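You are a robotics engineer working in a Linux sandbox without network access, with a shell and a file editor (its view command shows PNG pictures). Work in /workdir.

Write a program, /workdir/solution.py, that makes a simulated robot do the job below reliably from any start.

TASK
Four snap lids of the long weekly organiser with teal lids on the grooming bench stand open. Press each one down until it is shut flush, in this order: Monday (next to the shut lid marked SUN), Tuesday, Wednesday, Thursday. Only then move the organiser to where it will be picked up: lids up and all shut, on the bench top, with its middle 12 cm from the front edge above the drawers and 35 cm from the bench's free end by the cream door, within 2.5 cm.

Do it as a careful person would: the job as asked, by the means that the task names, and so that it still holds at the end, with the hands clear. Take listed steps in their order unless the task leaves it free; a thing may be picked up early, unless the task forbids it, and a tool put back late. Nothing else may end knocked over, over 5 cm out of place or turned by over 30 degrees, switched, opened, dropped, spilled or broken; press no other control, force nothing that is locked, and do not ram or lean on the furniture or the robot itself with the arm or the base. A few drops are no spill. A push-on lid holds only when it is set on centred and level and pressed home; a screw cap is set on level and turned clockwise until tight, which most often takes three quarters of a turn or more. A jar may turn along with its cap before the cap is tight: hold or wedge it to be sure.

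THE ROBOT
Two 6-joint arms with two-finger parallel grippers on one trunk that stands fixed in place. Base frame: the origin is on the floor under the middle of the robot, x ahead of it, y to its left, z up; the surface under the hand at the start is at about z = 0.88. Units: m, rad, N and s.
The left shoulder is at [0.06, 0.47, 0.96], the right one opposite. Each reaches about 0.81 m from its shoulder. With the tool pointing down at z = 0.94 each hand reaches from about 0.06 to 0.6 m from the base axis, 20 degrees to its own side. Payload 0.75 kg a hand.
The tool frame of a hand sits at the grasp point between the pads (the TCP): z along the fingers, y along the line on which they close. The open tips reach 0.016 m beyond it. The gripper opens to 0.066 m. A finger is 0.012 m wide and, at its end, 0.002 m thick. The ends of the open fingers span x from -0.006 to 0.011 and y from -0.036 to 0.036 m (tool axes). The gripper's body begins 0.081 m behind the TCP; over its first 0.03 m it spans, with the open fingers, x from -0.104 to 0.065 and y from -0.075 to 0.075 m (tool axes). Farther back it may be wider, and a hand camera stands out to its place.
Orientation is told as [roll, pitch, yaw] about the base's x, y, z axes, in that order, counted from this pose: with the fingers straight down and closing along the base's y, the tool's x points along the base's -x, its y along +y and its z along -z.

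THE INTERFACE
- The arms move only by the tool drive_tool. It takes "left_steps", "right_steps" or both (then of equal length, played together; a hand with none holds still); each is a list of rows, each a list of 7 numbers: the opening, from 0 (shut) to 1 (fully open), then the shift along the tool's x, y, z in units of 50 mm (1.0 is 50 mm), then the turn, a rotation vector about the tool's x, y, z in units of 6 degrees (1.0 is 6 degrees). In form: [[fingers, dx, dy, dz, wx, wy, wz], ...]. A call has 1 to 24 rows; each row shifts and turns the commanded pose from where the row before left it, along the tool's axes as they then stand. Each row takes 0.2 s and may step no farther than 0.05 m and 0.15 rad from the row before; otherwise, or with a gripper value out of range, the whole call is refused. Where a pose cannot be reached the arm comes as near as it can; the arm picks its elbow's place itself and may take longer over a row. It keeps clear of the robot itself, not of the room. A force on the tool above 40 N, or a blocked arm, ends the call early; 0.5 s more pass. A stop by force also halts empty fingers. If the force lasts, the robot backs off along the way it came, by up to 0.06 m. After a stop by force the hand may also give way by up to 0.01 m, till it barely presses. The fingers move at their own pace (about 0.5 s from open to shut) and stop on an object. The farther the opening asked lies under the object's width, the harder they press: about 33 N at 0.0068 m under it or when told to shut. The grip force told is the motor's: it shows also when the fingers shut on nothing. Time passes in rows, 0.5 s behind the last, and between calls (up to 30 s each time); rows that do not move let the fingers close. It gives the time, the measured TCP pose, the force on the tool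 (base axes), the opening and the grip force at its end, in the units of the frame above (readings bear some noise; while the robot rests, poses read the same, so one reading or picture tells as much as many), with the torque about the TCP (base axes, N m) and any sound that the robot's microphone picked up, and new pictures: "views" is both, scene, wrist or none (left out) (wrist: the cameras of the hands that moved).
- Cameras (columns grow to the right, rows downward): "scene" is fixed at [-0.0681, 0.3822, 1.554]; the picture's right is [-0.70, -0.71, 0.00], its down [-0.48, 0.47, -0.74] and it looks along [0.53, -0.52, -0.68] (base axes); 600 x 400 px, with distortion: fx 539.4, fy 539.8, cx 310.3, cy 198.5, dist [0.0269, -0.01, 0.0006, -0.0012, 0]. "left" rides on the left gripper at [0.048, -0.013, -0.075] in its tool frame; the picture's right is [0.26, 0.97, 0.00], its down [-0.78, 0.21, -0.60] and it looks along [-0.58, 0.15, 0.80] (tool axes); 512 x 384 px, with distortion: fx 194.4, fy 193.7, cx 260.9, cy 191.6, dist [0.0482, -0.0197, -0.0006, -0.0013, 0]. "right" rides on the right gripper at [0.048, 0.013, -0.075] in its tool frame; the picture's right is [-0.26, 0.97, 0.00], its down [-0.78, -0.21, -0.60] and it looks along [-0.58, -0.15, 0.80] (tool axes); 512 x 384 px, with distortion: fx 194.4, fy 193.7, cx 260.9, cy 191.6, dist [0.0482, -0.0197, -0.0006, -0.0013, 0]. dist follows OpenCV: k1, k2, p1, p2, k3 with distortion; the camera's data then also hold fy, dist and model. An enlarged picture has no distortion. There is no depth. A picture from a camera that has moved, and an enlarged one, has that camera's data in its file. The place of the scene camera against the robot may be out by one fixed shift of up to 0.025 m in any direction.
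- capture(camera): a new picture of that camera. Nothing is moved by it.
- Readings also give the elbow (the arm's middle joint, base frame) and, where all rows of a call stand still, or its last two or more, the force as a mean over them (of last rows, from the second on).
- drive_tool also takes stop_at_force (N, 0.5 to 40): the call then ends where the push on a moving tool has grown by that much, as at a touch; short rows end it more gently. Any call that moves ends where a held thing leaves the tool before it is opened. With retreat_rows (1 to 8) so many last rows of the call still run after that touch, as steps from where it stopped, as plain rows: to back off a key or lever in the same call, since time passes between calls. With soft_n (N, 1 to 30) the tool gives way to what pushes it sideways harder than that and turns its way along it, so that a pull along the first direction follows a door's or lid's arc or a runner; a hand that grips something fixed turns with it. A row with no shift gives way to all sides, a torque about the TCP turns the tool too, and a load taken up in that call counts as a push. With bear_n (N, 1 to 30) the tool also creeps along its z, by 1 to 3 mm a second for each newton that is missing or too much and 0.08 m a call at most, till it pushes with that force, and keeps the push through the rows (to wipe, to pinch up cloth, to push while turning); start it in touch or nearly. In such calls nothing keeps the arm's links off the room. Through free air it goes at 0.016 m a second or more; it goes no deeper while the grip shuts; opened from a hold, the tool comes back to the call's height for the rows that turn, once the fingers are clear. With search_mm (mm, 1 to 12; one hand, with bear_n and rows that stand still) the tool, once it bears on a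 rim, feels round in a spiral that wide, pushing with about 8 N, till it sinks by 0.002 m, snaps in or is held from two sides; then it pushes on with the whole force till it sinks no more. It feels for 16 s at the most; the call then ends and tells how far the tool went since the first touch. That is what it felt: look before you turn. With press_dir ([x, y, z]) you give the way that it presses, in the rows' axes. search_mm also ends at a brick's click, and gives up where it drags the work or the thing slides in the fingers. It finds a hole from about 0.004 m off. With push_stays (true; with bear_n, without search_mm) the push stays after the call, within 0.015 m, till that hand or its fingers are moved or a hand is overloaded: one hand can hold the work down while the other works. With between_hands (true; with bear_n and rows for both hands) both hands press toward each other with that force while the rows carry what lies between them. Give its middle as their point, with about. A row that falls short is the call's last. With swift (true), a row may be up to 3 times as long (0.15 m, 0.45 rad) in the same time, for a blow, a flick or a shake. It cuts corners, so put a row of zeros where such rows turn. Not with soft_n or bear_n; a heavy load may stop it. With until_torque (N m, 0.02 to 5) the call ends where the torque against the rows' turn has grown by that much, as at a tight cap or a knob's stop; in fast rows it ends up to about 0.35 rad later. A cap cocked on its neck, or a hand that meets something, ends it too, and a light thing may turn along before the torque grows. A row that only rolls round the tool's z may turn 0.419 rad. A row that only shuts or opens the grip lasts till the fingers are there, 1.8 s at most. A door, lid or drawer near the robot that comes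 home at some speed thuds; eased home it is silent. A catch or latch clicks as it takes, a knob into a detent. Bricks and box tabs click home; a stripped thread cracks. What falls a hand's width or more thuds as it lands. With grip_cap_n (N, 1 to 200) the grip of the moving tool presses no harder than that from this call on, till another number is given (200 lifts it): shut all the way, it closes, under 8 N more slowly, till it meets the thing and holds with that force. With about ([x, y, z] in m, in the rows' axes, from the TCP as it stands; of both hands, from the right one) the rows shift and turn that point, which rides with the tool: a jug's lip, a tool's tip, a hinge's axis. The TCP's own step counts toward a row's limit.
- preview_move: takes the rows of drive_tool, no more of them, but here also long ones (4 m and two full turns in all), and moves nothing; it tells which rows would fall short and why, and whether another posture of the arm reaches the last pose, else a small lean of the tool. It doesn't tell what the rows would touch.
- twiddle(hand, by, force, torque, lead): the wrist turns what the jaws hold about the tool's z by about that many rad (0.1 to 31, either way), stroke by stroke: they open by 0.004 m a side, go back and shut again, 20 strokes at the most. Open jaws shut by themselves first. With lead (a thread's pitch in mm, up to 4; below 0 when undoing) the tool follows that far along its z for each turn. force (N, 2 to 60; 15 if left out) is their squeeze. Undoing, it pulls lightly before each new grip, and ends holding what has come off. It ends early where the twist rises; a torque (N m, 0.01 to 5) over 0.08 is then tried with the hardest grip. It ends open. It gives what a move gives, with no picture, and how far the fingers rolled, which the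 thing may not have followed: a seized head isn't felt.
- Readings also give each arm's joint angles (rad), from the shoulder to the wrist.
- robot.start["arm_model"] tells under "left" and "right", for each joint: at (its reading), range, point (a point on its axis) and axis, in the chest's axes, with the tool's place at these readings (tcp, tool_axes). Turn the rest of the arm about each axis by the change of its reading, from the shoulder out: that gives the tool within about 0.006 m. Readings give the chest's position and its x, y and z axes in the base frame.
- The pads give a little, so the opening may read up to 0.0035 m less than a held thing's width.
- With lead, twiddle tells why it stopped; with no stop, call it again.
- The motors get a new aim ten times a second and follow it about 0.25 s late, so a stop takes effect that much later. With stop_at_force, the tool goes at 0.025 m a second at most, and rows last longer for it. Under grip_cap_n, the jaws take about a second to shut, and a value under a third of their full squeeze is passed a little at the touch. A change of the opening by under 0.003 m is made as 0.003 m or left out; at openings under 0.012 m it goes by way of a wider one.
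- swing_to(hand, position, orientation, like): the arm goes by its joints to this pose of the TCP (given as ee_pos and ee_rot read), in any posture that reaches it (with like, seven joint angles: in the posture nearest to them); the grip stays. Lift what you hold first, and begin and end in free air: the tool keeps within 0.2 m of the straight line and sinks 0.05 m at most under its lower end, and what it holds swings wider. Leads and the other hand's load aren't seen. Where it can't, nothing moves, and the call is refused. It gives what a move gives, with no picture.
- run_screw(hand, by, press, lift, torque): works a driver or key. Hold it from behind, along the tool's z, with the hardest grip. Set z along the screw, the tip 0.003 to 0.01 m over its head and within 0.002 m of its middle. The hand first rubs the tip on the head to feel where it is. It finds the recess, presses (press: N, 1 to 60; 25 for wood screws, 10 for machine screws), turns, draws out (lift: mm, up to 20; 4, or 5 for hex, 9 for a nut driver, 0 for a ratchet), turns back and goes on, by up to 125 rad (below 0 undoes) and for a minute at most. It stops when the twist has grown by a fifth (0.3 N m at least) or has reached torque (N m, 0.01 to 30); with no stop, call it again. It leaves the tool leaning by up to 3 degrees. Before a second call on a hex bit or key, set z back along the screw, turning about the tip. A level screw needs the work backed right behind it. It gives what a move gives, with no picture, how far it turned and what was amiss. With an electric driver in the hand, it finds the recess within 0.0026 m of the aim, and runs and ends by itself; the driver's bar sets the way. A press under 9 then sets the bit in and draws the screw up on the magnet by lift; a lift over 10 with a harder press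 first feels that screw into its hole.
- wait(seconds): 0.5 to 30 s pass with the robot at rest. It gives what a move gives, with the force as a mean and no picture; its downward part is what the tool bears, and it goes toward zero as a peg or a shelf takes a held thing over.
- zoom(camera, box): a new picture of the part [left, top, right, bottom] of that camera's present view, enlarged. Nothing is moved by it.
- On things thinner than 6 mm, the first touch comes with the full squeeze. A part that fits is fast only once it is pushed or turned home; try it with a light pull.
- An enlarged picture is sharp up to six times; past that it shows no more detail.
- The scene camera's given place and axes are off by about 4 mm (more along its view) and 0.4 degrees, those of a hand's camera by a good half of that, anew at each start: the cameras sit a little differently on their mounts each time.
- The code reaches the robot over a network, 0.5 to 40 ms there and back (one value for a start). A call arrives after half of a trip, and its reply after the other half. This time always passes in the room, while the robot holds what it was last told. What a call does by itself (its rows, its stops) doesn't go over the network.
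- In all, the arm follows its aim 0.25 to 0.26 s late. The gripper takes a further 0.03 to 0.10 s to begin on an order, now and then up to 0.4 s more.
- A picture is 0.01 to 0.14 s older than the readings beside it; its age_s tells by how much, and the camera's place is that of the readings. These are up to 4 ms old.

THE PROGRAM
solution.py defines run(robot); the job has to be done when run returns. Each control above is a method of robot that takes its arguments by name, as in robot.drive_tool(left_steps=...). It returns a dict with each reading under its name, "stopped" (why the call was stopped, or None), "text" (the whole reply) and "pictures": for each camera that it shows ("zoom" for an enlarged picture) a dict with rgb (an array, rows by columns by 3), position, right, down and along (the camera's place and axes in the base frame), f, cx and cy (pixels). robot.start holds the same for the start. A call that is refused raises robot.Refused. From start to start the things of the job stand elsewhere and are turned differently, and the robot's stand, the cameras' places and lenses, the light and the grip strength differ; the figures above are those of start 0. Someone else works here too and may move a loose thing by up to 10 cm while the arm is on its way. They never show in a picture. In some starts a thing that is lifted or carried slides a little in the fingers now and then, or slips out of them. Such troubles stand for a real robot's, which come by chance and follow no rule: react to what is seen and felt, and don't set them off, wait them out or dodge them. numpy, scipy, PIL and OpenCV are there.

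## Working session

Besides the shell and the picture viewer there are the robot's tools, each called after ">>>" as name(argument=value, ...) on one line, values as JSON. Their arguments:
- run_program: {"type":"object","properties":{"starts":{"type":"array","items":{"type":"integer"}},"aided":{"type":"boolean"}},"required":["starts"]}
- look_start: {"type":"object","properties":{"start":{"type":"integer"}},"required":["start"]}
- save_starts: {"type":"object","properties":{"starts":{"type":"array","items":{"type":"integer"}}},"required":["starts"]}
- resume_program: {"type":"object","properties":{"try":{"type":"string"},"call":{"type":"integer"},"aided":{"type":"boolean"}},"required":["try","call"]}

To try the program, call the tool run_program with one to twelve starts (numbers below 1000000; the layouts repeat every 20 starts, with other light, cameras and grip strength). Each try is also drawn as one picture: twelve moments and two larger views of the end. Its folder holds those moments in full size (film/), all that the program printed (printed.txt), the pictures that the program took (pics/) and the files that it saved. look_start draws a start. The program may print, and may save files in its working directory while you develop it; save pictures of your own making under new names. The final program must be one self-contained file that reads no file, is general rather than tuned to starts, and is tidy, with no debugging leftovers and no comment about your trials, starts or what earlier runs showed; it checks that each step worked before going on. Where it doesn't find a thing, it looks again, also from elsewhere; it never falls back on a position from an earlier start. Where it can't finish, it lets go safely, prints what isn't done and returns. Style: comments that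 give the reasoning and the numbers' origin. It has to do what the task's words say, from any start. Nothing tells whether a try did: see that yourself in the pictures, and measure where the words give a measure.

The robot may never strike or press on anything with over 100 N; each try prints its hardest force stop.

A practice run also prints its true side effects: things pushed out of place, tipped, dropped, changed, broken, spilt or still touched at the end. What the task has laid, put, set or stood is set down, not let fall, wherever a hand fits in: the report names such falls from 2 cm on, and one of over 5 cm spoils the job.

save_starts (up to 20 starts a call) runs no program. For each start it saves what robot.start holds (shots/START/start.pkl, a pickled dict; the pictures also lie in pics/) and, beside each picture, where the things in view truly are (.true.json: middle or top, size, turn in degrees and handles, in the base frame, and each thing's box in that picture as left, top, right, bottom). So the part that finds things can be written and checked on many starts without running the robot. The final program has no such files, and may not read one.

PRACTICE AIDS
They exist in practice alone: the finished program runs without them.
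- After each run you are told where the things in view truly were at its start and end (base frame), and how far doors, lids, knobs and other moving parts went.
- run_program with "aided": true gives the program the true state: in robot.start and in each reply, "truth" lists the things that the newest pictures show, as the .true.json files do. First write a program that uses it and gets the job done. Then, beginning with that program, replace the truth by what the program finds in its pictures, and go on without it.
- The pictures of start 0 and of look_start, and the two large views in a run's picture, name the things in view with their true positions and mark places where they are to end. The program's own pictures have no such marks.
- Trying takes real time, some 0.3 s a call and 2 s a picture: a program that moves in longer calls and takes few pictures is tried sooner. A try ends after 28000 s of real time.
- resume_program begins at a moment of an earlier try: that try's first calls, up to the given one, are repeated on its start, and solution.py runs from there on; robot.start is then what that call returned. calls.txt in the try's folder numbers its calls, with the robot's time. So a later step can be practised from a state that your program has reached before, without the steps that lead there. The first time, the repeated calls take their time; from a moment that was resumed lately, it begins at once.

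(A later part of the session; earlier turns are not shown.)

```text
truly, parts that move: pill organiser monday lid turns from 0 (shut) to 120 (open) degrees: 75 at the start, -0 to 75 on the way, -0 at the end; pill organiser tuesday lid turns from 0 (shut) to 120 (open) degrees: 75 at the start, -0 to 75 on the way, -0 at the end; pill organiser wednesday lid turns from 0 (shut) to 120 (open) degrees: 75 at the start, -0 to 75 on the way, -0 at the end; pill organiser thursday lid turns from 0 (shut) to 120 (open) degrees: 75 at the start, 0 to 75 on the way, -0 at the end; pill organiser saturday lid turns from 0 (shut) to 120 (open) degrees: -0 at the start, -0 to -0 on the way, -0 at the end; pill organiser friday lid turns from 0 (shut) to 120 (open) degrees: -0 at the start, -0 to -0 on the way, -0 at the end; pill organiser sunday lid turns from 0 (shut) to 120 (open) degrees: -0 at the start, -0 to -0 on the way, -0 at the end; battery tester test button slides from 0 (shut) to 3 (open) mm: -0 at the start, -0 to -0 on the way, -0 at the end
Monday is shut
Tuesday is shut
Wednesday is shut
Thursday is shut
the organiser stands 2 mm from its place, all lids shut

start 2126: the program ran to its end; ended at 150 s after 110 calls; force stops 0; side effects: none; picture: runs/026_start2126/film.png
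truly, at the start (base frame, m): pill organiser monday lid middle [0.47, 0.042, 0.928], turned to 75.0 degrees (shut 0.0, open 120.0); pill organiser tuesday lid middle [0.47, 0.01, 0.928], turned to 75.0 degrees (shut 0.0, open 120.0); pill organiser wednesday lid middle [0.47, -0.022, 0.928], turned to 75.0 degrees (shut 0.0, open 120.0); pill organiser thursday lid middle [0.47, -0.054, 0.928], turned to 75.0 degrees (shut 0.0, open 120.0); pill organiser middle [0.453, -0.022, 0.891], turned -90.0 degrees; pill organiser saturday lid middle [0.45, -0.118, 0.904], turned to -0.0 degrees (shut 0.0, open 120.0); pill organiser sunday lid middle [0.45, 0.074, 0.904], turned to -0.0 degrees (shut 0.0, open 120.0); pill organiser friday lid middle [0.45, -0.086, 0.904], turned to -0.0 degrees (shut 0.0, open 120.0); battery tester test button middle [0.606, -0.252, 0.899], slid to -0.0 (shut 0.0, open 0.003); electric toothbrush button middle [0.653, -0.138, 0.978], slid to -0.0 (shut 0.0, open 0.003); toothbrush head middle [0.666, -0.138, 1.073], turned -90.0 degrees; white aa cell middle [0.6, -0.332, 0.887], turned -175.0 degrees; battery tester middle [0.63, -0.23, 0.894], turned -90.0 degrees; green aa cell middle [0.6, -0.358, 0.887], turned -178.0 degrees; electric toothbrush middle [0.67, -0.138, 0.966], turned -90.0 degrees; dental drawer middle [0.495, -0.154, 0.752], slid to 0.0 (shut 0.0, open 0.39)
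truly, at the end (base frame, m): pill organiser monday lid middle [0.42, -0.137, 0.904], turned to -0.0 degrees (shut 0.0, open 120.0); pill organiser tuesday lid middle [0.419, -0.169, 0.904], turned to -0.0 degrees (shut 0.0, open 120.0); pill organiser wednesday lid middle [0.419, -0.201, 0.904], turned to 0.0 degrees (shut 0.0, open 120.0); pill organiser thursday lid middle [0.419, -0.233, 0.904], turned to -0.0 degrees (shut 0.0, open 120.0); pill organiser middle [0.422, -0.201, 0.891], turned -91.0 degrees; pill organiser saturday lid middle [0.418, -0.297, 0.904], turned to -0.0 degrees (shut 0.0, open 120.0); pill organiser friday lid middle [0.418, -0.265, 0.904], turned to -0.0 degrees (shut 0.0, open 120.0); yellow wax tablet middle [0.6, -0.54, 0.886], turned -180.0 degrees; pink wax tablet middle [0.6, -0.59, 0.886], turned -180.0 degrees; green aa cell middle [0.6, -0.41, 0.887], turned 176.0 degrees; yellow wax tablet middle [0.6, -0.64, 0.886], turned -180.0 degrees; white aa cell middle [0.6, -0.384, 0.887], turned 179.0 degrees; green aa cell middle [0.6, -0.358, 0.887], turned -178.0 degrees; white aa cell middle [0.6, -0.332, 0.887], turned -175.0 degrees; gel pot cap middle [0.59, -0.75, 0.898], turned -90.0 degrees; red gel pot middle [0.59, -0.75, 0.89], turned -90.0 degrees
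truly, parts that move: pill organiser monday lid turns from 0 (shut) to 120 (open) degrees: 75 at the start, -0 to 75 on the way, -0 at the end; pill organiser tuesday lid turns from 0 (shut) to 120 (open) degrees: 75 at the start, -0 to 75 on the way, -0 at the end; pill organiser wednesday lid turns from 0 (shut) to 120 (open) degrees: 75 at the start, -0 to 75 on the way, 0 at the end; pill organiser thursday lid turns from 0 (shut) to 120 (open) degrees: 75 at the start, -0 to 75 on the way, -0 at the end; pill organiser saturday lid turns from 0 (shut) to 120 (open) degrees: -0 at the start, -0 to -0 on the way, -0 at the end; pill organiser sunday lid turns from 0 (shut) to 120 (open) degrees: -0 at the start, -0 to -0 on the way, -0 at the end; pill organiser friday lid turns from 0 (shut) to 120 (open) degrees: -0 at the start, -0 to -0 on the way, -0 at the end; battery tester test button slides from 0 (shut) to 3 (open) mm: -0 at the start, -0 to -0 on the way, -0 at the end
Monday is shut
Tuesday is shut
Wednesday is shut
Thursday is shut
the organiser stands 2 mm from its place, all lids shut

start 2147: the program ran to its end; ended at 140 s after 94 calls; force stops 0; side effects: none; picture: runs/026_start2147/film.png
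truly, at the start (base frame, m): pill organiser monday lid middle [0.479, 0.079, 0.928], turned to 75.0 degrees (shut 0.0, open 120.0); pill organiser tuesday lid middle [0.479, 0.047, 0.928], turned to 75.0 degrees (shut 0.0, open 120.0); pill organiser wednesday lid middle [0.479, 0.015, 0.928], turned to 75.0 degrees (shut 0.0, open 120.0); pill organiser thursday lid middle [0.479, -0.017, 0.928], turned to 75.0 degrees (shut 0.0, open 120.0); pill organiser middle [0.462, 0.015, 0.891], turned -90.0 degrees; pill organiser sunday lid middle [0.459, 0.111, 0.904], turned to -0.0 degrees (shut 0.0, open 120.0); pill organiser saturday lid middle [0.459, -0.081, 0.904], turned to -0.0 degrees (shut 0.0, open 120.0); pill organiser friday lid middle [0.459, -0.049, 0.904], turned to -0.0 degrees (shut 0.0, open 120.0); night guard middle [0.605, -0.008, 0.886], turned -160.0 degrees; dental drawer middle [0.495, -0.104, 0.752], slid to 0.0 (shut 0.0, open 0.39); battery tester test button middle [0.606, -0.202, 0.899], slid to -0.0 (shut 0.0, open 0.003); electric toothbrush button middle [0.653, -0.094, 0.978], slid to -0.0 (shut 0.0, open 0.003); toothbrush head middle [0.666, -0.094, 1.073], turned -90.0 degrees; battery tester middle [0.63, -0.18, 0.894], turned -90.0 degrees; electric toothbrush middle [0.67, -0.094, 0.966], turned -90.0 degrees; white aa cell middle [0.6, -0.282, 0.887], turned -175.0 degrees
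truly, at the end (base frame, m): pill organiser monday lid middle [0.415, -0.091, 0.904], turned to -0.0 degrees (shut 0.0, open 120.0); pill organiser tuesday lid middle [0.415, -0.123, 0.904], turned to -0.0 degrees (shut 0.0, open 120.0); pill organiser wednesday lid middle [0.414, -0.155, 0.904], turned to -0.0 degrees (shut 0.0, open 120.0); pill organiser thursday lid middle [0.414, -0.187, 0.904], turned to -0.0 degrees (shut 0.0, open 120.0); pill organiser middle [0.417, -0.155, 0.891], turned -91.0 degrees; pill organiser saturday lid middle [0.413, -0.251, 0.904], turned to -0.0 degrees (shut 0.0, open 120.0); pill organiser friday lid middle [0.413, -0.219, 0.904], turned to -0.0 degrees (shut 0.0, open 120.0); pink wax tablet middle [0.6, -0.54, 0.886], turned -180.0 degrees; yellow wax tablet middle [0.6, -0.49, 0.886], turned -180.0 degrees; yellow wax tablet middle [0.6, -0.59, 0.886], turned -180.0 degrees; gel pot cap middle [0.59, -0.7, 0.898], turned -90.0 degrees; green aa cell middle [0.6, -0.36, 0.887], turned 176.0 degrees; red gel pot middle [0.59, -0.7, 0.89], turned -90.0 degrees; white aa cell middle [0.6, -0.334, 0.887], turned 179.0 degrees; green aa cell middle [0.6, -0.308, 0.887], turned -178.0 degrees; nails drawer middle [0.495, -0.713, 0.752], slid to 0.0 (shut 0.0, open 0.39)
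truly, parts that move: pill organiser monday lid turns from 0 (shut) to 120 (open) degrees: 75 at the start, -0 to 75 on the way, -0 at the end; pill organiser tuesday lid turns from 0 (shut) to 120 (open) degrees: 75 at the start, -0 to 75 on the way, -0 at the end; pill organiser wednesday lid turns from 0 (shut) to 120 (open) degrees: 75 at the start, -0 to 75 on the way, -0 at the end; pill organiser thursday lid turns from 0 (shut) to 120 (open) degrees: 75 at the start, -0 to 75 on the way, -0 at the end; pill organiser sunday lid turns from 0 (shut) to 120 (open) degrees: -0 at the start, -0 to -0 on the way, -0 at the end; pill organiser saturday lid turns from 0 (shut) to 120 (open) degrees: -0 at the start, -0 to -0 on the way, -0 at the end; pill organiser friday lid turns from 0 (shut) to 120 (open) degrees: -0 at the start, -0 to -0 on the way, -0 at the end; dental drawer slides from 0 (shut) to 390 (open) mm: 0 at the start, 0 to 0 on the way, 0 at the end
Monday is shut
Tuesday is shut
Wednesday is shut
Thursday is shut
the organiser stands 5 mm from its place, all lids shut

start 2168: the program ran to its end; ended at 149 s after 101 calls; force stops 0; side effects: none; picture: runs/026_start2168/film.png
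truly, at the start (base frame, m): pill organiser monday lid middle [0.439, 0.032, 0.928], turned to 75.0 degrees (shut 0.0, open 120.0); pill organiser tuesday lid middle [0.439, 0.0, 0.928], turned to 75.0 degrees (shut 0.0, open 120.0); pill organiser wednesday lid middle [0.439, -0.032, 0.928], turned to 75.0 degrees (shut 0.0, open 120.0); pill organiser thursday lid middle [0.439, -0.064, 0.928], turned to 75.0 degrees (shut 0.0, open 120.0); pill organiser middle [0.422, -0.032, 0.891], turned -90.0 degrees; pill organiser saturday lid middle [0.419, -0.128, 0.904], turned to -0.0 degrees (shut 0.0, open 120.0); pill organiser friday lid middle [0.419, -0.096, 0.904], turned to -0.0 degrees (shut 0.0, open 120.0); battery tester test button middle [0.556, -0.252, 0.899], slid to -0.0 (shut 0.0, open 0.003); white aa cell middle [0.55, -0.332, 0.887], turned -175.0 degrees; electric toothbrush button middle [0.603, -0.116, 0.978], slid to -0.0 (shut 0.0, open 0.003); battery tester middle [0.58, -0.23, 0.894], turned -90.0 degrees; toothbrush head middle [0.616, -0.116, 1.073], turned -90.0 degrees; green aa cell middle [0.55, -0.358, 0.887], turned -178.0 degrees; tester bay spring middle [0.604, -0.205, 0.904], slid to -0.0 (shut 0.0, open 0.003); white aa cell middle [0.55, -0.384, 0.887], turned 179.0 degrees; electric toothbrush middle [0.62, -0.116, 0.966], turned -90.0 degrees
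truly, at the end (base frame, m): pill organiser monday lid middle [0.368, -0.133, 0.904], turned to -0.0 degrees (shut 0.0, open 120.0); pill organiser tuesday lid middle [0.368, -0.165, 0.904], turned to -0.0 degrees (shut 0.0, open 120.0); pill organiser wednesday lid middle [0.368, -0.197, 0.904], turned to -0.0 degrees (shut 0.0, open 120.0); pill organiser thursday lid middle [0.369, -0.229, 0.904], turned to -0.0 degrees (shut 0.0, open 120.0); pill organiser middle [0.371, -0.197, 0.891], turned -90.0 degrees; pill organiser saturday lid middle [0.369, -0.293, 0.904], turned to -0.0 degrees (shut 0.0, open 120.0); pill organiser friday lid middle [0.369, -0.261, 0.904], turned to -0.0 degrees (shut 0.0, open 120.0); yellow wax tablet middle [0.55, -0.54, 0.886], turned 180.0 degrees; pink wax tablet middle [0.55, -0.59, 0.886], turned 180.0 degrees; green aa cell middle [0.55, -0.41, 0.887], turned 176.0 degrees; yellow wax tablet middle [0.55, -0.64, 0.886], turned 180.0 degrees; white aa cell middle [0.55, -0.384, 0.887], turned 179.0 degrees; green aa cell middle [0.55, -0.358, 0.887], turned -178.0 degrees; white aa cell middle [0.55, -0.332, 0.887], turned -175.0 degrees; gel pot cap middle [0.54, -0.75, 0.898], turned -90.0 degrees; wax warmer dial middle [0.648, -0.572, 0.916], turned to 0.0 degrees (shut 0.0, open 180.0)
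truly, parts that move: pill organiser monday lid turns from 0 (shut) to 120 (open) degrees: 75 at the start, -0 to 75 on the way, -0 at the end; pill organiser tuesday lid turns from 0 (shut) to 120 (open) degrees: 75 at the start, -0 to 75 on the way, -0 at the end; pill organiser wednesday lid turns from 0 (shut) to 120 (open) degrees: 75 at the start, -0 to 75 on the way, -0 at the end; pill organiser thursday lid turns from 0 (shut) to 120 (open) degrees: 75 at the start, -0 to 75 on the way, -0 at the end; pill organiser saturday lid turns from 0 (shut) to 120 (open) degrees: -0 at the start, -0 to -0 on the way, -0 at the end; pill organiser friday lid turns from 0 (shut) to 120 (open) degrees: -0 at the start, -0 to -0 on the way, -0 at the end; battery tester test button slides from 0 (shut) to 3 (open) mm: -0 at the start, -0 to -0 on the way, -0 at the end; electric toothbrush button slides from 0 (shut) to 3 (open) mm: -0 at the start, -0 to -0 on the way, -0 at the end
Monday is shut
Tuesday is shut
Wednesday is shut
Thursday is shut
the organiser stands 7 mm from its place, all lids shut

start 2189: the program ran to its end; ended at 118 s after 81 calls; force stops 0; side effects: none; picture: runs/026_start2189/film.png
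truly, at the start (base frame, m): pill organiser monday lid middle [0.443, -0.11, 0.928], turned to 75.0 degrees (shut 0.0, open 120.0); pill organiser tuesday lid middle [0.443, -0.142, 0.928], turned to 75.0 degrees (shut 0.0, open 120.0); pill organiser wednesday lid middle [0.443, -0.174, 0.928], turned to 75.0 degrees (shut 0.0, open 120.0); pill organiser thursday lid middle [0.443, -0.206, 0.928], turned to 75.0 degrees (shut 0.0, open 120.0); pill organiser middle [0.426, -0.174, 0.891], turned -90.0 degrees; grooming bench top [0.55, -1.118, 0.88], turned 180.0 degrees; pill organiser saturday lid middle [0.423, -0.27, 0.904], turned to -0.0 degrees (shut 0.0, open 120.0); pill organiser friday lid middle [0.423, -0.238, 0.904], turned to -0.0 degrees (shut 0.0, open 120.0); toothbrush head middle [0.616, -0.206, 1.073], turned -90.0 degrees; pill organiser sunday lid middle [0.423, -0.078, 0.904], turned to -0.0 degrees (shut 0.0, open 120.0); battery tester test button middle [0.556, -0.302, 0.899], slid to -0.0 (shut 0.0, open 0.003); electric toothbrush button middle [0.603, -0.206, 0.978], slid to -0.0 (shut 0.0, open 0.003); white aa cell middle [0.55, -0.382, 0.887], turned -175.0 degrees; green aa cell middle [0.55, -0.408, 0.887], turned -178.0 degrees; white aa cell middle [0.55, -0.434, 0.887], turned 179.0 degrees; battery tester middle [0.58, -0.28, 0.894], turned -90.0 degrees
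truly, at the end (base frame, m): pill organiser monday lid middle [0.369, -0.186, 0.904], turned to -0.0 degrees (shut 0.0, open 120.0); pill organiser tuesday lid middle [0.369, -0.218, 0.904], turned to -0.0 degrees (shut 0.0, open 120.0); pill organiser wednesday lid middle [0.369, -0.25, 0.904], turned to -0.0 degrees (shut 0.0, open 120.0); pill organiser thursday lid middle [0.37, -0.282, 0.904], turned to -0.0 degrees (shut 0.0, open 120.0); pill organiser middle [0.372, -0.25, 0.891], turned -89.0 degrees; grooming bench top [0.55, -1.118, 0.88], turned 180.0 degrees; pill organiser saturday lid middle [0.37, -0.346, 0.904], turned to -0.0 degrees (shut 0.0, open 120.0); pill organiser friday lid middle [0.37, -0.314, 0.904], turned to -0.0 degrees (shut 0.0, open 120.0); green aa cell middle [0.55, -0.46, 0.887], turned 176.0 degrees; yellow wax tablet middle [0.55, -0.59, 0.886], turned 180.0 degrees; white aa cell middle [0.55, -0.434, 0.887], turned 179.0 degrees; green aa cell middle [0.55, -0.408, 0.887], turned -178.0 degrees; pink wax tablet middle [0.55, -0.64, 0.886], turned 180.0 degrees; white aa cell middle [0.55, -0.382, 0.887], turned -175.0 degrees; yellow wax tablet middle [0.55, -0.69, 0.886], turned 180.0 degrees; battery tester test button middle [0.556, -0.302, 0.899], slid to -0.0 (shut 0.0, open 0.003)
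truly, parts that move: pill organiser monday lid turns from 0 (shut) to 120 (open) degrees: 75 at the start, -0 to 75 on the way, -0 at the end; pill organiser tuesday lid turns from 0 (shut) to 120 (open) degrees: 75 at the start, 0 to 75 on the way, -0 at the end; pill organiser wednesday lid turns from 0 (shut) to 120 (open) degrees: 75 at the start, -0 to 75 on the way, -0 at the end; pill organiser thursday lid turns from 0 (shut) to 120 (open) degrees: 75 at the start, -0 to 75 on the way, -0 at the end; pill organiser saturday lid turns from 0 (shut) to 120 (open) degrees: -0 at the start, -0 to -0 on the way, -0 at the end; pill organiser friday lid turns from 0 (shut) to 120 (open) degrees: -0 at the start, -0 to -0 on the way, -0 at the end; pill organiser sunday lid turns from 0 (shut) to 120 (open) degrees: -0 at the start, -0 to -0 on the way, -0 at the end; battery tester test button slides from 0 (shut) to 3 (open) mm: -0 at the start, -0 to -0 on the way, -0 at the end
Monday is shut
Tuesday is shut
Wednesday is shut
Thursday is shut
the organiser stands 3 mm from its place, all lids shut
```

View /workdir/runs/026_start2147/film.png

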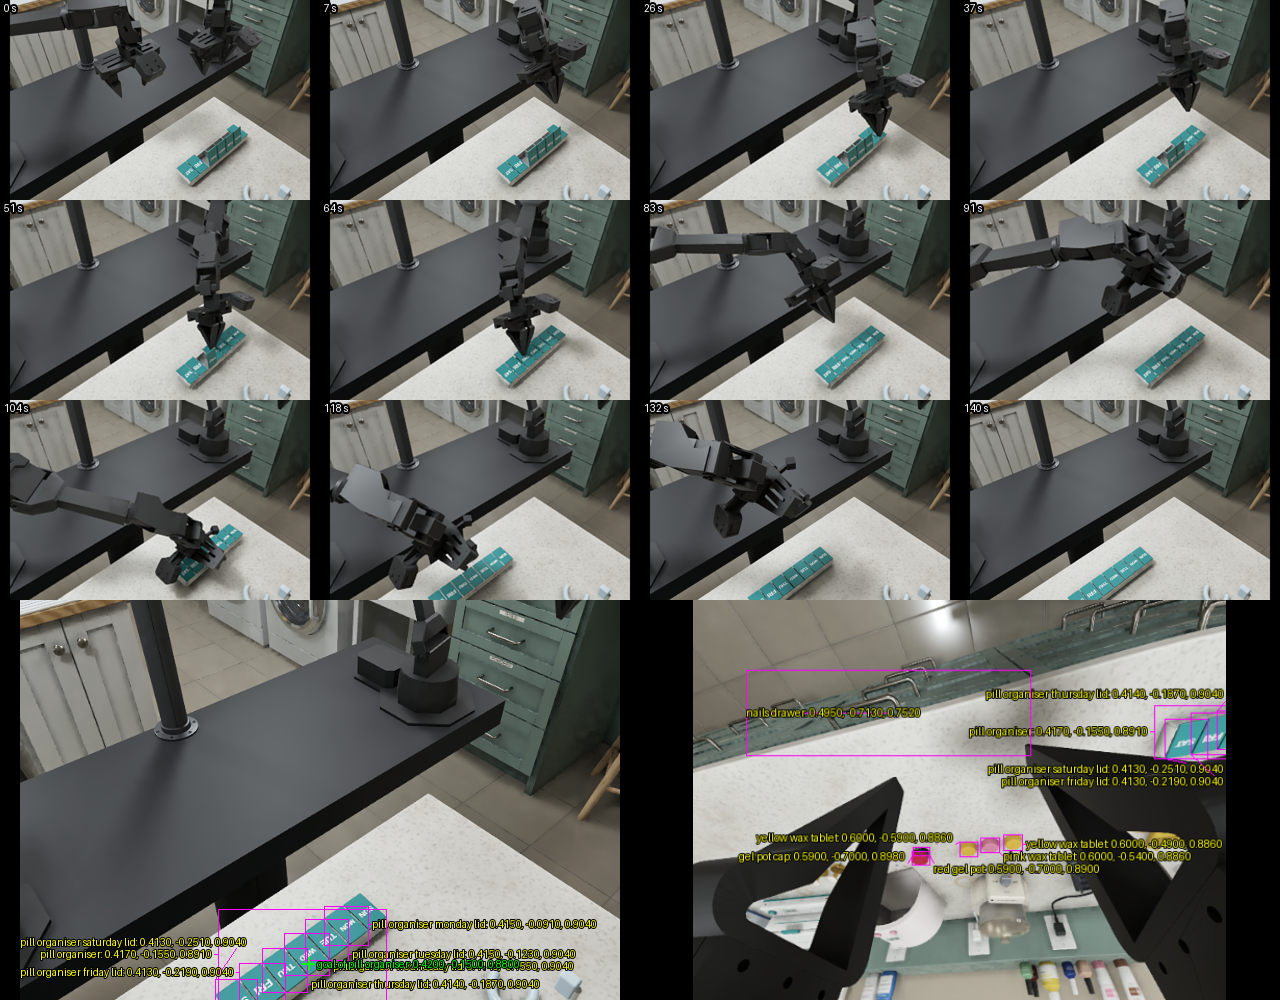

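>>> run_program(starts=[2210,2231,2252,2273,2294,2315,2336,2357,2378,2399])

```text
start 2210: the program ran to its end; ended at 120 s after 81 calls; force stops 0; side effects: none; picture: runs/027_start2210/film.png
truly, at the start (base frame, m): pill organiser monday lid middle [0.471, -0.044, 0.928], turned to 75.0 degrees (shut 0.0, open 120.0); pill organiser tuesday lid middle [0.471, -0.076, 0.928], turned to 75.0 degrees (shut 0.0, open 120.0); pill organiser wednesday lid middle [0.471, -0.108, 0.928], turned to 75.0 degrees (shut 0.0, open 120.0); pill organiser thursday lid middle [0.471, -0.14, 0.928], turned to 75.0 degrees (shut 0.0, open 120.0); pill organiser middle [0.454, -0.108, 0.891], turned -90.0 degrees; pill organiser saturday lid middle [0.451, -0.204, 0.904], turned to -0.0 degrees (shut 0.0, open 120.0); pill organiser friday lid middle [0.451, -0.172, 0.904], turned to -0.0 degrees (shut 0.0, open 120.0); pill organiser sunday lid middle [0.451, -0.012, 0.904], turned to -0.0 degrees (shut 0.0, open 120.0); battery tester test button middle [0.606, -0.252, 0.899], slid to -0.0 (shut 0.0, open 0.003); white aa cell middle [0.6, -0.332, 0.887], turned -175.0 degrees; green aa cell middle [0.6, -0.358, 0.887], turned -178.0 degrees; white aa cell middle [0.6, -0.384, 0.887], turned 179.0 degrees; green aa cell middle [0.6, -0.41, 0.887], turned 176.0 degrees; battery tester middle [0.63, -0.23, 0.894], turned -90.0 degrees; toothbrush head middle [0.666, -0.156, 1.073], turned -90.0 degrees; tester bay spring middle [0.654, -0.205, 0.904], slid to -0.0 (shut 0.0, open 0.003)
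truly, at the end (base frame, m): pill organiser monday lid middle [0.423, -0.136, 0.904], turned to -0.0 degrees (shut 0.0, open 120.0); pill organiser tuesday lid middle [0.422, -0.168, 0.904], turned to -0.0 degrees (shut 0.0, open 120.0); pill organiser wednesday lid middle [0.422, -0.2, 0.904], turned to -0.0 degrees (shut 0.0, open 120.0); pill organiser thursday lid middle [0.422, -0.232, 0.904], turned to -0.0 degrees (shut 0.0, open 120.0); pill organiser middle [0.425, -0.2, 0.891], turned -90.0 degrees; pill organiser saturday lid middle [0.422, -0.296, 0.904], turned to 0.0 degrees (shut 0.0, open 120.0); pill organiser friday lid middle [0.422, -0.264, 0.904], turned to -0.0 degrees (shut 0.0, open 120.0); yellow wax tablet middle [0.6, -0.54, 0.886], turned 180.0 degrees; pink wax tablet middle [0.6, -0.59, 0.886], turned 180.0 degrees; green aa cell middle [0.6, -0.41, 0.887], turned 176.0 degrees; white aa cell middle [0.6, -0.384, 0.887], turned 179.0 degrees; yellow wax tablet middle [0.6, -0.64, 0.886], turned 180.0 degrees; green aa cell middle [0.6, -0.358, 0.887], turned -178.0 degrees; white aa cell middle [0.6, -0.332, 0.887], turned -175.0 degrees; gel pot cap middle [0.59, -0.75, 0.898], turned -90.0 degrees; red gel pot middle [0.59, -0.75, 0.89], turned -90.0 degrees
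truly, parts that move: pill organiser monday lid turns from 0 (shut) to 120 (open) degrees: 75 at the start, -0 to 75 on the way, -0 at the end; pill organiser tuesday lid turns from 0 (shut) to 120 (open) degrees: 75 at the start, -0 to 75 on the way, -0 at the end; pill organiser wednesday lid turns from 0 (shut) to 120 (open) degrees: 75 at the start, 0 to 75 on the way, -0 at the end; pill organiser thursday lid turns from 0 (shut) to 120 (open) degrees: 75 at the start, -0 to 75 on the way, -0 at the end; pill organiser saturday lid turns from 0 (shut) to 120 (open) degrees: -0 at the start, -0 to -0 on the way, 0 at the end; pill organiser friday lid turns from 0 (shut) to 120 (open) degrees: -0 at the start, -0 to -0 on the way, -0 at the end; pill organiser sunday lid turns from 0 (shut) to 120 (open) degrees: -0 at the start, -0 to -0 on the way, -0 at the end; battery tester test button slides from 0 (shut) to 3 (open) mm: -0 at the start, -0 to -0 on the way, -0 at the end
Monday is shut
Tuesday is shut
Wednesday is shut
Thursday is shut
the organiser stands 5 mm from its place, all lids shut

start 2231: the program ran to its end; ended at 125 s after 87 calls; force stops 0; side effects: none; picture: runs/027_start2231/film.png
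truly, at the start (base frame, m): pill organiser monday lid middle [0.46, -0.083, 0.928], turned to 75.0 degrees (shut 0.0, open 120.0); pill organiser tuesday lid middle [0.46, -0.115, 0.928], turned to 75.0 degrees (shut 0.0, open 120.0); pill organiser wednesday lid middle [0.46, -0.147, 0.928], turned to 75.0 degrees (shut 0.0, open 120.0); pill organiser thursday lid middle [0.46, -0.179, 0.928], turned to 75.0 degrees (shut 0.0, open 120.0); pill organiser middle [0.443, -0.147, 0.891], turned -90.0 degrees; pill organiser sunday lid middle [0.44, -0.051, 0.904], turned to -0.0 degrees (shut 0.0, open 120.0); pill organiser saturday lid middle [0.44, -0.243, 0.904], turned to -0.0 degrees (shut 0.0, open 120.0); pill organiser friday lid middle [0.44, -0.211, 0.904], turned to -0.0 degrees (shut 0.0, open 120.0); night guard middle [0.605, -0.104, 0.886], turned -160.0 degrees; toothbrush head middle [0.666, -0.19, 1.073], turned -90.0 degrees; battery tester test button middle [0.606, -0.302, 0.899], slid to -0.0 (shut 0.0, open 0.003); electric toothbrush button middle [0.653, -0.19, 0.978], slid to -0.0 (shut 0.0, open 0.003); dental drawer middle [0.495, -0.205, 0.752], slid to 0.0 (shut 0.0, open 0.39); white aa cell middle [0.6, -0.382, 0.887], turned -175.0 degrees; green aa cell middle [0.6, -0.408, 0.887], turned -178.0 degrees; electric toothbrush middle [0.67, -0.19, 0.966], turned -90.0 degrees
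truly, at the end (base frame, m): pill organiser monday lid middle [0.42, -0.186, 0.904], turned to -0.0 degrees (shut 0.0, open 120.0); pill organiser tuesday lid middle [0.42, -0.218, 0.904], turned to -0.0 degrees (shut 0.0, open 120.0); pill organiser wednesday lid middle [0.42, -0.25, 0.904], turned to -0.0 degrees (shut 0.0, open 120.0); pill organiser thursday lid middle [0.42, -0.282, 0.904], turned to -0.0 degrees (shut 0.0, open 120.0); pill organiser middle [0.423, -0.25, 0.891], turned -90.0 degrees; pill organiser saturday lid middle [0.421, -0.346, 0.904], turned to -0.0 degrees (shut 0.0, open 120.0); pill organiser friday lid middle [0.42, -0.314, 0.904], turned to -0.0 degrees (shut 0.0, open 120.0); green aa cell middle [0.6, -0.46, 0.887], turned 176.0 degrees; yellow wax tablet middle [0.6, -0.59, 0.886], turned 180.0 degrees; white aa cell middle [0.6, -0.434, 0.887], turned 179.0 degrees; green aa cell middle [0.6, -0.408, 0.887], turned -178.0 degrees; pink wax tablet middle [0.6, -0.64, 0.886], turned 180.0 degrees; white aa cell middle [0.6, -0.382, 0.887], turned -175.0 degrees; yellow wax tablet middle [0.6, -0.69, 0.886], turned 180.0 degrees; pill organiser sunday lid middle [0.42, -0.154, 0.904], turned to -0.0 degrees (shut 0.0, open 120.0)
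truly, parts that move: pill organiser monday lid turns from 0 (shut) to 120 (open) degrees: 75 at the start, -0 to 75 on the way, -0 at the end; pill organiser tuesday lid turns from 0 (shut) to 120 (open) degrees: 75 at the start, -0 to 75 on the way, -0 at the end; pill organiser wednesday lid turns from 0 (shut) to 120 (open) degrees: 75 at the start, 0 to 75 on the way, -0 at the end; pill organiser thursday lid turns from 0 (shut) to 120 (open) degrees: 75 at the start, -0 to 75 on the way, -0 at the end; pill organiser sunday lid turns from 0 (shut) to 120 (open) degrees: -0 at the start, -0 to -0 on the way, -0 at the end; pill organiser saturday lid turns from 0 (shut) to 120 (open) degrees: -0 at the start, -0 to -0 on the way, -0 at the end; pill organiser friday lid turns from 0 (shut) to 120 (open) degrees: -0 at the start, -0 to -0 on the way, -0 at the end; battery tester test button slides from 0 (shut) to 3 (open) mm: -0 at the start, -0 to -0 on the way, -0 at the end
Monday is shut
Tuesday is shut
Wednesday is shut
Thursday is shut
the organiser stands 3 mm from its place, all lids shut

start 2252: the program ran to its end; ended at 145 s after 99 calls; force stops 0; side effects: none; picture: runs/027_start2252/film.png
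truly, at the start (base frame, m): pill organiser monday lid middle [0.444, -0.015, 0.928], turned to 75.0 degrees (shut 0.0, open 120.0); pill organiser tuesday lid middle [0.444, -0.047, 0.928], turned to 75.0 degrees (shut 0.0, open 120.0); pill organiser wednesday lid middle [0.444, -0.079, 0.928], turned to 75.0 degrees (shut 0.0, open 120.0); pill organiser thursday lid middle [0.444, -0.111, 0.928], turned to 75.0 degrees (shut 0.0, open 120.0); pill organiser middle [0.427, -0.079, 0.891], turned -90.0 degrees; pill organiser saturday lid middle [0.424, -0.175, 0.904], turned to -0.0 degrees (shut 0.0, open 120.0); battery tester test button middle [0.556, -0.252, 0.899], slid to -0.0 (shut 0.0, open 0.003); white aa cell middle [0.55, -0.332, 0.887], turned -175.0 degrees; pill organiser friday lid middle [0.424, -0.143, 0.904], turned to -0.0 degrees (shut 0.0, open 120.0); green aa cell middle [0.55, -0.358, 0.887], turned -178.0 degrees; white aa cell middle [0.55, -0.384, 0.887], turned 179.0 degrees; green aa cell middle [0.55, -0.41, 0.887], turned 176.0 degrees; battery tester middle [0.58, -0.23, 0.894], turned -90.0 degrees; pill organiser sunday lid middle [0.424, 0.017, 0.904], turned to -0.0 degrees (shut 0.0, open 120.0); toothbrush head middle [0.616, -0.108, 1.073], turned -90.0 degrees; electric toothbrush button middle [0.603, -0.108, 0.978], slid to -0.0 (shut 0.0, open 0.003)
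truly, at the end (base frame, m): pill organiser monday lid middle [0.369, -0.136, 0.904], turned to -0.0 degrees (shut 0.0, open 120.0); pill organiser tuesday lid middle [0.369, -0.168, 0.904], turned to -0.0 degrees (shut 0.0, open 120.0); pill organiser wednesday lid middle [0.369, -0.2, 0.904], turned to -0.0 degrees (shut 0.0, open 120.0); pill organiser thursday lid middle [0.369, -0.232, 0.904], turned to -0.0 degrees (shut 0.0, open 120.0); pill organiser middle [0.372, -0.2, 0.891], turned -90.0 degrees; pill organiser saturday lid middle [0.368, -0.296, 0.904], turned to -0.0 degrees (shut 0.0, open 120.0); pill organiser friday lid middle [0.368, -0.264, 0.904], turned to -0.0 degrees (shut 0.0, open 120.0); yellow wax tablet middle [0.55, -0.54, 0.886], turned 180.0 degrees; pink wax tablet middle [0.55, -0.59, 0.886], turned 180.0 degrees; green aa cell middle [0.55, -0.41, 0.887], turned 176.0 degrees; yellow wax tablet middle [0.55, -0.64, 0.886], turned 180.0 degrees; white aa cell middle [0.55, -0.384, 0.887], turned 179.0 degrees; green aa cell middle [0.55, -0.358, 0.887], turned -178.0 degrees; white aa cell middle [0.55, -0.332, 0.887], turned -175.0 degrees; gel pot cap middle [0.54, -0.75, 0.898], turned -90.0 degrees; red gel pot middle [0.54, -0.75, 0.89], turned -90.0 degrees
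truly, parts that move: pill organiser monday lid turns from 0 (shut) to 120 (open) degrees: 75 at the start, -0 to 75 on the way, -0 at the end; pill organiser tuesday lid turns from 0 (shut) to 120 (open) degrees: 75 at the start, -0 to 75 on the way, -0 at the end; pill organiser wednesday lid turns from 0 (shut) to 120 (open) degrees: 75 at the start, -0 to 75 on the way, -0 at the end; pill organiser thursday lid turns from 0 (shut) to 120 (open) degrees: 75 at the start, -0 to 75 on the way, -0 at the end; pill organiser saturday lid turns from 0 (shut) to 120 (open) degrees: -0 at the start, -0 to -0 on the way, -0 at the end; battery tester test button slides from 0 (shut) to 3 (open) mm: -0 at the start, -0 to -0 on the way, -0 at the end; pill organiser friday lid turns from 0 (shut) to 120 (open) degrees: -0 at the start, -0 to -0 on the way, -0 at the end; pill organiser sunday lid turns from 0 (shut) to 120 (open) degrees: -0 at the start, -0 to -0 on the way, -0 at the end
Monday is shut
Tuesday is shut
Wednesday is shut
Thursday is shut
the organiser stands 2 mm from its place, all lids shut

start 2273: the program ran to its end; ended at 123 s after 84 calls; force stops 0; side effects: none; picture: runs/027_start2273/film.png
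truly, at the start (base frame, m): pill organiser monday lid middle [0.446, -0.051, 0.928], turned to 75.0 degrees (shut 0.0, open 120.0); pill organiser tuesday lid middle [0.446, -0.083, 0.928], turned to 75.0 degrees (shut 0.0, open 120.0); pill organiser wednesday lid middle [0.446, -0.115, 0.928], turned to 75.0 degrees (shut 0.0, open 120.0); pill organiser thursday lid middle [0.446, -0.147, 0.928], turned to 75.0 degrees (shut 0.0, open 120.0); pill organiser middle [0.429, -0.115, 0.891], turned -90.0 degrees; pill organiser sunday lid middle [0.426, -0.019, 0.904], turned to -0.0 degrees (shut 0.0, open 120.0); pill organiser saturday lid middle [0.426, -0.211, 0.904], turned to -0.0 degrees (shut 0.0, open 120.0); green aa cell middle [0.55, -0.358, 0.887], turned -178.0 degrees; white aa cell middle [0.55, -0.384, 0.887], turned 179.0 degrees; white aa cell middle [0.55, -0.332, 0.887], turned -175.0 degrees; green aa cell middle [0.55, -0.41, 0.887], turned 176.0 degrees; pill organiser friday lid middle [0.426, -0.179, 0.904], turned to -0.0 degrees (shut 0.0, open 120.0); battery tester test button middle [0.556, -0.252, 0.899], slid to -0.0 (shut 0.0, open 0.003); battery tester middle [0.58, -0.23, 0.894], turned -90.0 degrees; yellow wax tablet middle [0.55, -0.54, 0.886], turned -180.0 degrees; toothbrush head middle [0.616, -0.134, 1.073], turned -90.0 degrees
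truly, at the end (base frame, m): pill organiser monday lid middle [0.37, -0.138, 0.904], turned to -0.0 degrees (shut 0.0, open 120.0); pill organiser tuesday lid middle [0.37, -0.17, 0.904], turned to -0.0 degrees (shut 0.0, open 120.0); pill organiser wednesday lid middle [0.369, -0.202, 0.904], turned to -0.0 degrees (shut 0.0, open 120.0); pill organiser thursday lid middle [0.369, -0.234, 0.904], turned to -0.0 degrees (shut 0.0, open 120.0); pill organiser middle [0.372, -0.202, 0.891], turned -90.0 degrees; pill organiser saturday lid middle [0.369, -0.298, 0.904], turned to -0.0 degrees (shut 0.0, open 120.0); pill organiser friday lid middle [0.369, -0.266, 0.904], turned to -0.0 degrees (shut 0.0, open 120.0); yellow wax tablet middle [0.55, -0.54, 0.886], turned -180.0 degrees; pink wax tablet middle [0.55, -0.59, 0.886], turned -180.0 degrees; green aa cell middle [0.55, -0.41, 0.887], turned 176.0 degrees; yellow wax tablet middle [0.55, -0.64, 0.886], turned -180.0 degrees; white aa cell middle [0.55, -0.384, 0.887], turned 179.0 degrees; green aa cell middle [0.55, -0.358, 0.887], turned -178.0 degrees; white aa cell middle [0.55, -0.332, 0.887], turned -175.0 degrees; gel pot cap middle [0.54, -0.75, 0.898], turned -90.0 degrees; red gel pot middle [0.54, -0.75, 0.89], turned -90.0 degrees
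truly, parts that move: pill organiser monday lid turns from 0 (shut) to 120 (open) degrees: 75 at the start, -0 to 75 on the way, -0 at the end; pill organiser tuesday lid turns from 0 (shut) to 120 (open) degrees: 75 at the start, -0 to 75 on the way, -0 at the end; pill organiser wednesday lid turns from 0 (shut) to 120 (open) degrees: 75 at the start, -0 to 75 on the way, -0 at the end; pill organiser thursday lid turns from 0 (shut) to 120 (open) degrees: 75 at the start, -0 to 75 on the way, -0 at the end; pill organiser sunday lid turns from 0 (shut) to 120 (open) degrees: -0 at the start, -0 to -0 on the way, -0 at the end; pill organiser saturday lid turns from 0 (shut) to 120 (open) degrees: -0 at the start, -0 to -0 on the way, -0 at the end; pill organiser friday lid turns from 0 (shut) to 120 (open) degrees: -0 at the start, -0 to -0 on the way, -0 at the end; battery tester test button slides from 0 (shut) to 3 (open) mm: -0 at the start, -0 to -0 on the way, -0 at the end
Monday is shut
Tuesday is shut
Wednesday is shut
Thursday is shut
the organiser stands 2 mm from its place, all lids shut

start 2294: the program ran to its end; ended at 136 s after 92 calls; force stops 0; side effects: none; picture: runs/027_start2294/film.png
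truly, at the start (base frame, m): pill organiser monday lid middle [0.422, 0.064, 0.928], turned to 75.0 degrees (shut 0.0, open 120.0); pill organiser tuesday lid middle [0.422, 0.032, 0.928], turned to 75.0 degrees (shut 0.0, open 120.0); pill organiser wednesday lid middle [0.422, 0.0, 0.928], turned to 75.0 degrees (shut 0.0, open 120.0); pill organiser thursday lid middle [0.422, -0.032, 0.928], turned to 75.0 degrees (shut 0.0, open 120.0); pill organiser middle [0.405, 0.0, 0.891], turned -90.0 degrees; pill organiser sunday lid middle [0.402, 0.096, 0.904], turned to -0.0 degrees (shut 0.0, open 120.0); pill organiser saturday lid middle [0.402, -0.096, 0.904], turned to -0.0 degrees (shut 0.0, open 120.0); pill organiser friday lid middle [0.402, -0.064, 0.904], turned to -0.0 degrees (shut 0.0, open 120.0); battery tester test button middle [0.556, -0.202, 0.899], slid to -0.0 (shut 0.0, open 0.003); electric toothbrush button middle [0.603, -0.07, 0.978], slid to -0.0 (shut 0.0, open 0.003); toothbrush head middle [0.616, -0.07, 1.073], turned -90.0 degrees; white aa cell middle [0.55, -0.282, 0.887], turned -175.0 degrees; battery tester middle [0.58, -0.18, 0.894], turned -90.0 degrees; night guard middle [0.555, 0.016, 0.886], turned -160.0 degrees; green aa cell middle [0.55, -0.308, 0.887], turned -178.0 degrees; tester bay spring middle [0.604, -0.155, 0.904], slid to -0.0 (shut 0.0, open 0.003)
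truly, at the end (base frame, m): pill organiser monday lid middle [0.37, -0.085, 0.904], turned to -0.0 degrees (shut 0.0, open 120.0); pill organiser tuesday lid middle [0.369, -0.117, 0.904], turned to -0.0 degrees (shut 0.0, open 120.0); pill organiser wednesday lid middle [0.369, -0.149, 0.904], turned to -0.0 degrees (shut 0.0, open 120.0); pill organiser thursday lid middle [0.369, -0.181, 0.904], turned to -0.0 degrees (shut 0.0, open 120.0); pill organiser middle [0.372, -0.149, 0.891], turned -91.0 degrees; pink wax tablet middle [0.55, -0.54, 0.886], turned -180.0 degrees; yellow wax tablet middle [0.55, -0.49, 0.886], turned -180.0 degrees; pill organiser saturday lid middle [0.368, -0.245, 0.904], turned to -0.0 degrees (shut 0.0, open 120.0); yellow wax tablet middle [0.55, -0.59, 0.886], turned -180.0 degrees; pill organiser friday lid middle [0.368, -0.213, 0.904], turned to -0.0 degrees (shut 0.0, open 120.0); gel pot cap middle [0.54, -0.7, 0.898], turned -90.0 degrees; green aa cell middle [0.55, -0.36, 0.887], turned 176.0 degrees; red gel pot middle [0.54, -0.7, 0.89], turned -90.0 degrees; white aa cell middle [0.55, -0.334, 0.887], turned 179.0 degrees; green aa cell middle [0.55, -0.308, 0.887], turned -178.0 degrees; wax warmer dial middle [0.648, -0.522, 0.916], turned to 0.0 degrees (shut 0.0, open 180.0)
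truly, parts that move: pill organiser monday lid turns from 0 (shut) to 120 (open) degrees: 75 at the start, -0 to 75 on the way, -0 at the end; pill organiser tuesday lid turns from 0 (shut) to 120 (open) degrees: 75 at the start, -0 to 75 on the way, -0 at the end; pill organiser wednesday lid turns from 0 (shut) to 120 (open) degrees: 75 at the start, -0 to 75 on the way, -0 at the end; pill organiser thursday lid turns from 0 (shut) to 120 (open) degrees: 75 at the start, -0 to 75 on the way, -0 at the end; pill organiser sunday lid turns from 0 (shut) to 120 (open) degrees: -0 at the start, -0 to -0 on the way, -0 at the end; pill organiser saturday lid turns from 0 (shut) to 120 (open) degrees: -0 at the start, -0 to -0 on the way, -0 at the end; pill organiser friday lid turns from 0 (shut) to 120 (open) degrees: -0 at the start, -0 to -0 on the way, -0 at the end; battery tester test button slides from 0 (shut) to 3 (open) mm: -0 at the start, -0 to -0 on the way, -0 at the end
Monday is shut
Tuesday is shut
Wednesday is shut
Thursday is shut
the organiser stands 3 mm from its place, all lids shut

start 2315: the program ran to its end; ended at 136 s after 89 calls; force stops 0; side effects: none; picture: runs/027_start2315/film.png
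truly, at the start (base frame, m): pill organiser monday lid middle [0.411, 0.056, 0.928], turned to 75.0 degrees (shut 0.0, open 120.0); pill organiser tuesday lid middle [0.411, 0.024, 0.928], turned to 75.0 degrees (shut 0.0, open 120.0); pill organiser wednesday lid middle [0.411, -0.008, 0.928], turned to 75.0 degrees (shut 0.0, open 120.0); pill organiser thursday lid middle [0.411, -0.04, 0.928], turned to 75.0 degrees (shut 0.0, open 120.0); pill organiser middle [0.394, -0.008, 0.891], turned -90.0 degrees; pill organiser saturday lid middle [0.391, -0.104, 0.904], turned to -0.0 degrees (shut 0.0, open 120.0); pill organiser friday lid middle [0.391, -0.072, 0.904], turned to -0.0 degrees (shut 0.0, open 120.0); battery tester test button middle [0.556, -0.152, 0.899], slid to -0.0 (shut 0.0, open 0.003); white aa cell middle [0.55, -0.232, 0.887], turned -175.0 degrees; green aa cell middle [0.55, -0.258, 0.887], turned -178.0 degrees; white aa cell middle [0.55, -0.284, 0.887], turned 179.0 degrees; pill organiser sunday lid middle [0.391, 0.088, 0.904], turned to -0.0 degrees (shut 0.0, open 120.0); battery tester middle [0.58, -0.13, 0.894], turned -90.0 degrees; green aa cell middle [0.55, -0.31, 0.887], turned 176.0 degrees; tester bay spring middle [0.604, -0.105, 0.904], slid to -0.0 (shut 0.0, open 0.003); electric toothbrush button middle [0.603, -0.016, 0.978], slid to -0.0 (shut 0.0, open 0.003)
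truly, at the end (base frame, m): pill organiser monday lid middle [0.365, -0.037, 0.904], turned to -0.0 degrees (shut 0.0, open 120.0); pill organiser tuesday lid middle [0.365, -0.069, 0.904], turned to -0.0 degrees (shut 0.0, open 120.0); pill organiser wednesday lid middle [0.365, -0.101, 0.904], turned to -0.0 degrees (shut 0.0, open 120.0); pill organiser thursday lid middle [0.365, -0.133, 0.904], turned to -0.0 degrees (shut 0.0, open 120.0); pill organiser middle [0.368, -0.101, 0.891], turned -90.0 degrees; yellow wax tablet middle [0.55, -0.54, 0.886], turned -180.0 degrees; pink wax tablet middle [0.55, -0.49, 0.886], turned -180.0 degrees; yellow wax tablet middle [0.55, -0.44, 0.886], turned -180.0 degrees; gel pot cap middle [0.54, -0.65, 0.898], turned -90.0 degrees; red gel pot middle [0.54, -0.65, 0.89], turned -90.0 degrees; pill organiser saturday lid middle [0.365, -0.197, 0.904], turned to -0.0 degrees (shut 0.0, open 120.0); green aa cell middle [0.55, -0.31, 0.887], turned 176.0 degrees; nails drawer middle [0.445, -0.663, 0.752], slid to 0.0 (shut 0.0, open 0.39); wax warmer dial middle [0.648, -0.472, 0.916], turned to 0.0 degrees (shut 0.0, open 180.0); pill organiser friday lid middle [0.365, -0.165, 0.904], turned to -0.0 degrees (shut 0.0, open 120.0); white aa cell middle [0.55, -0.284, 0.887], turned 179.0 degrees
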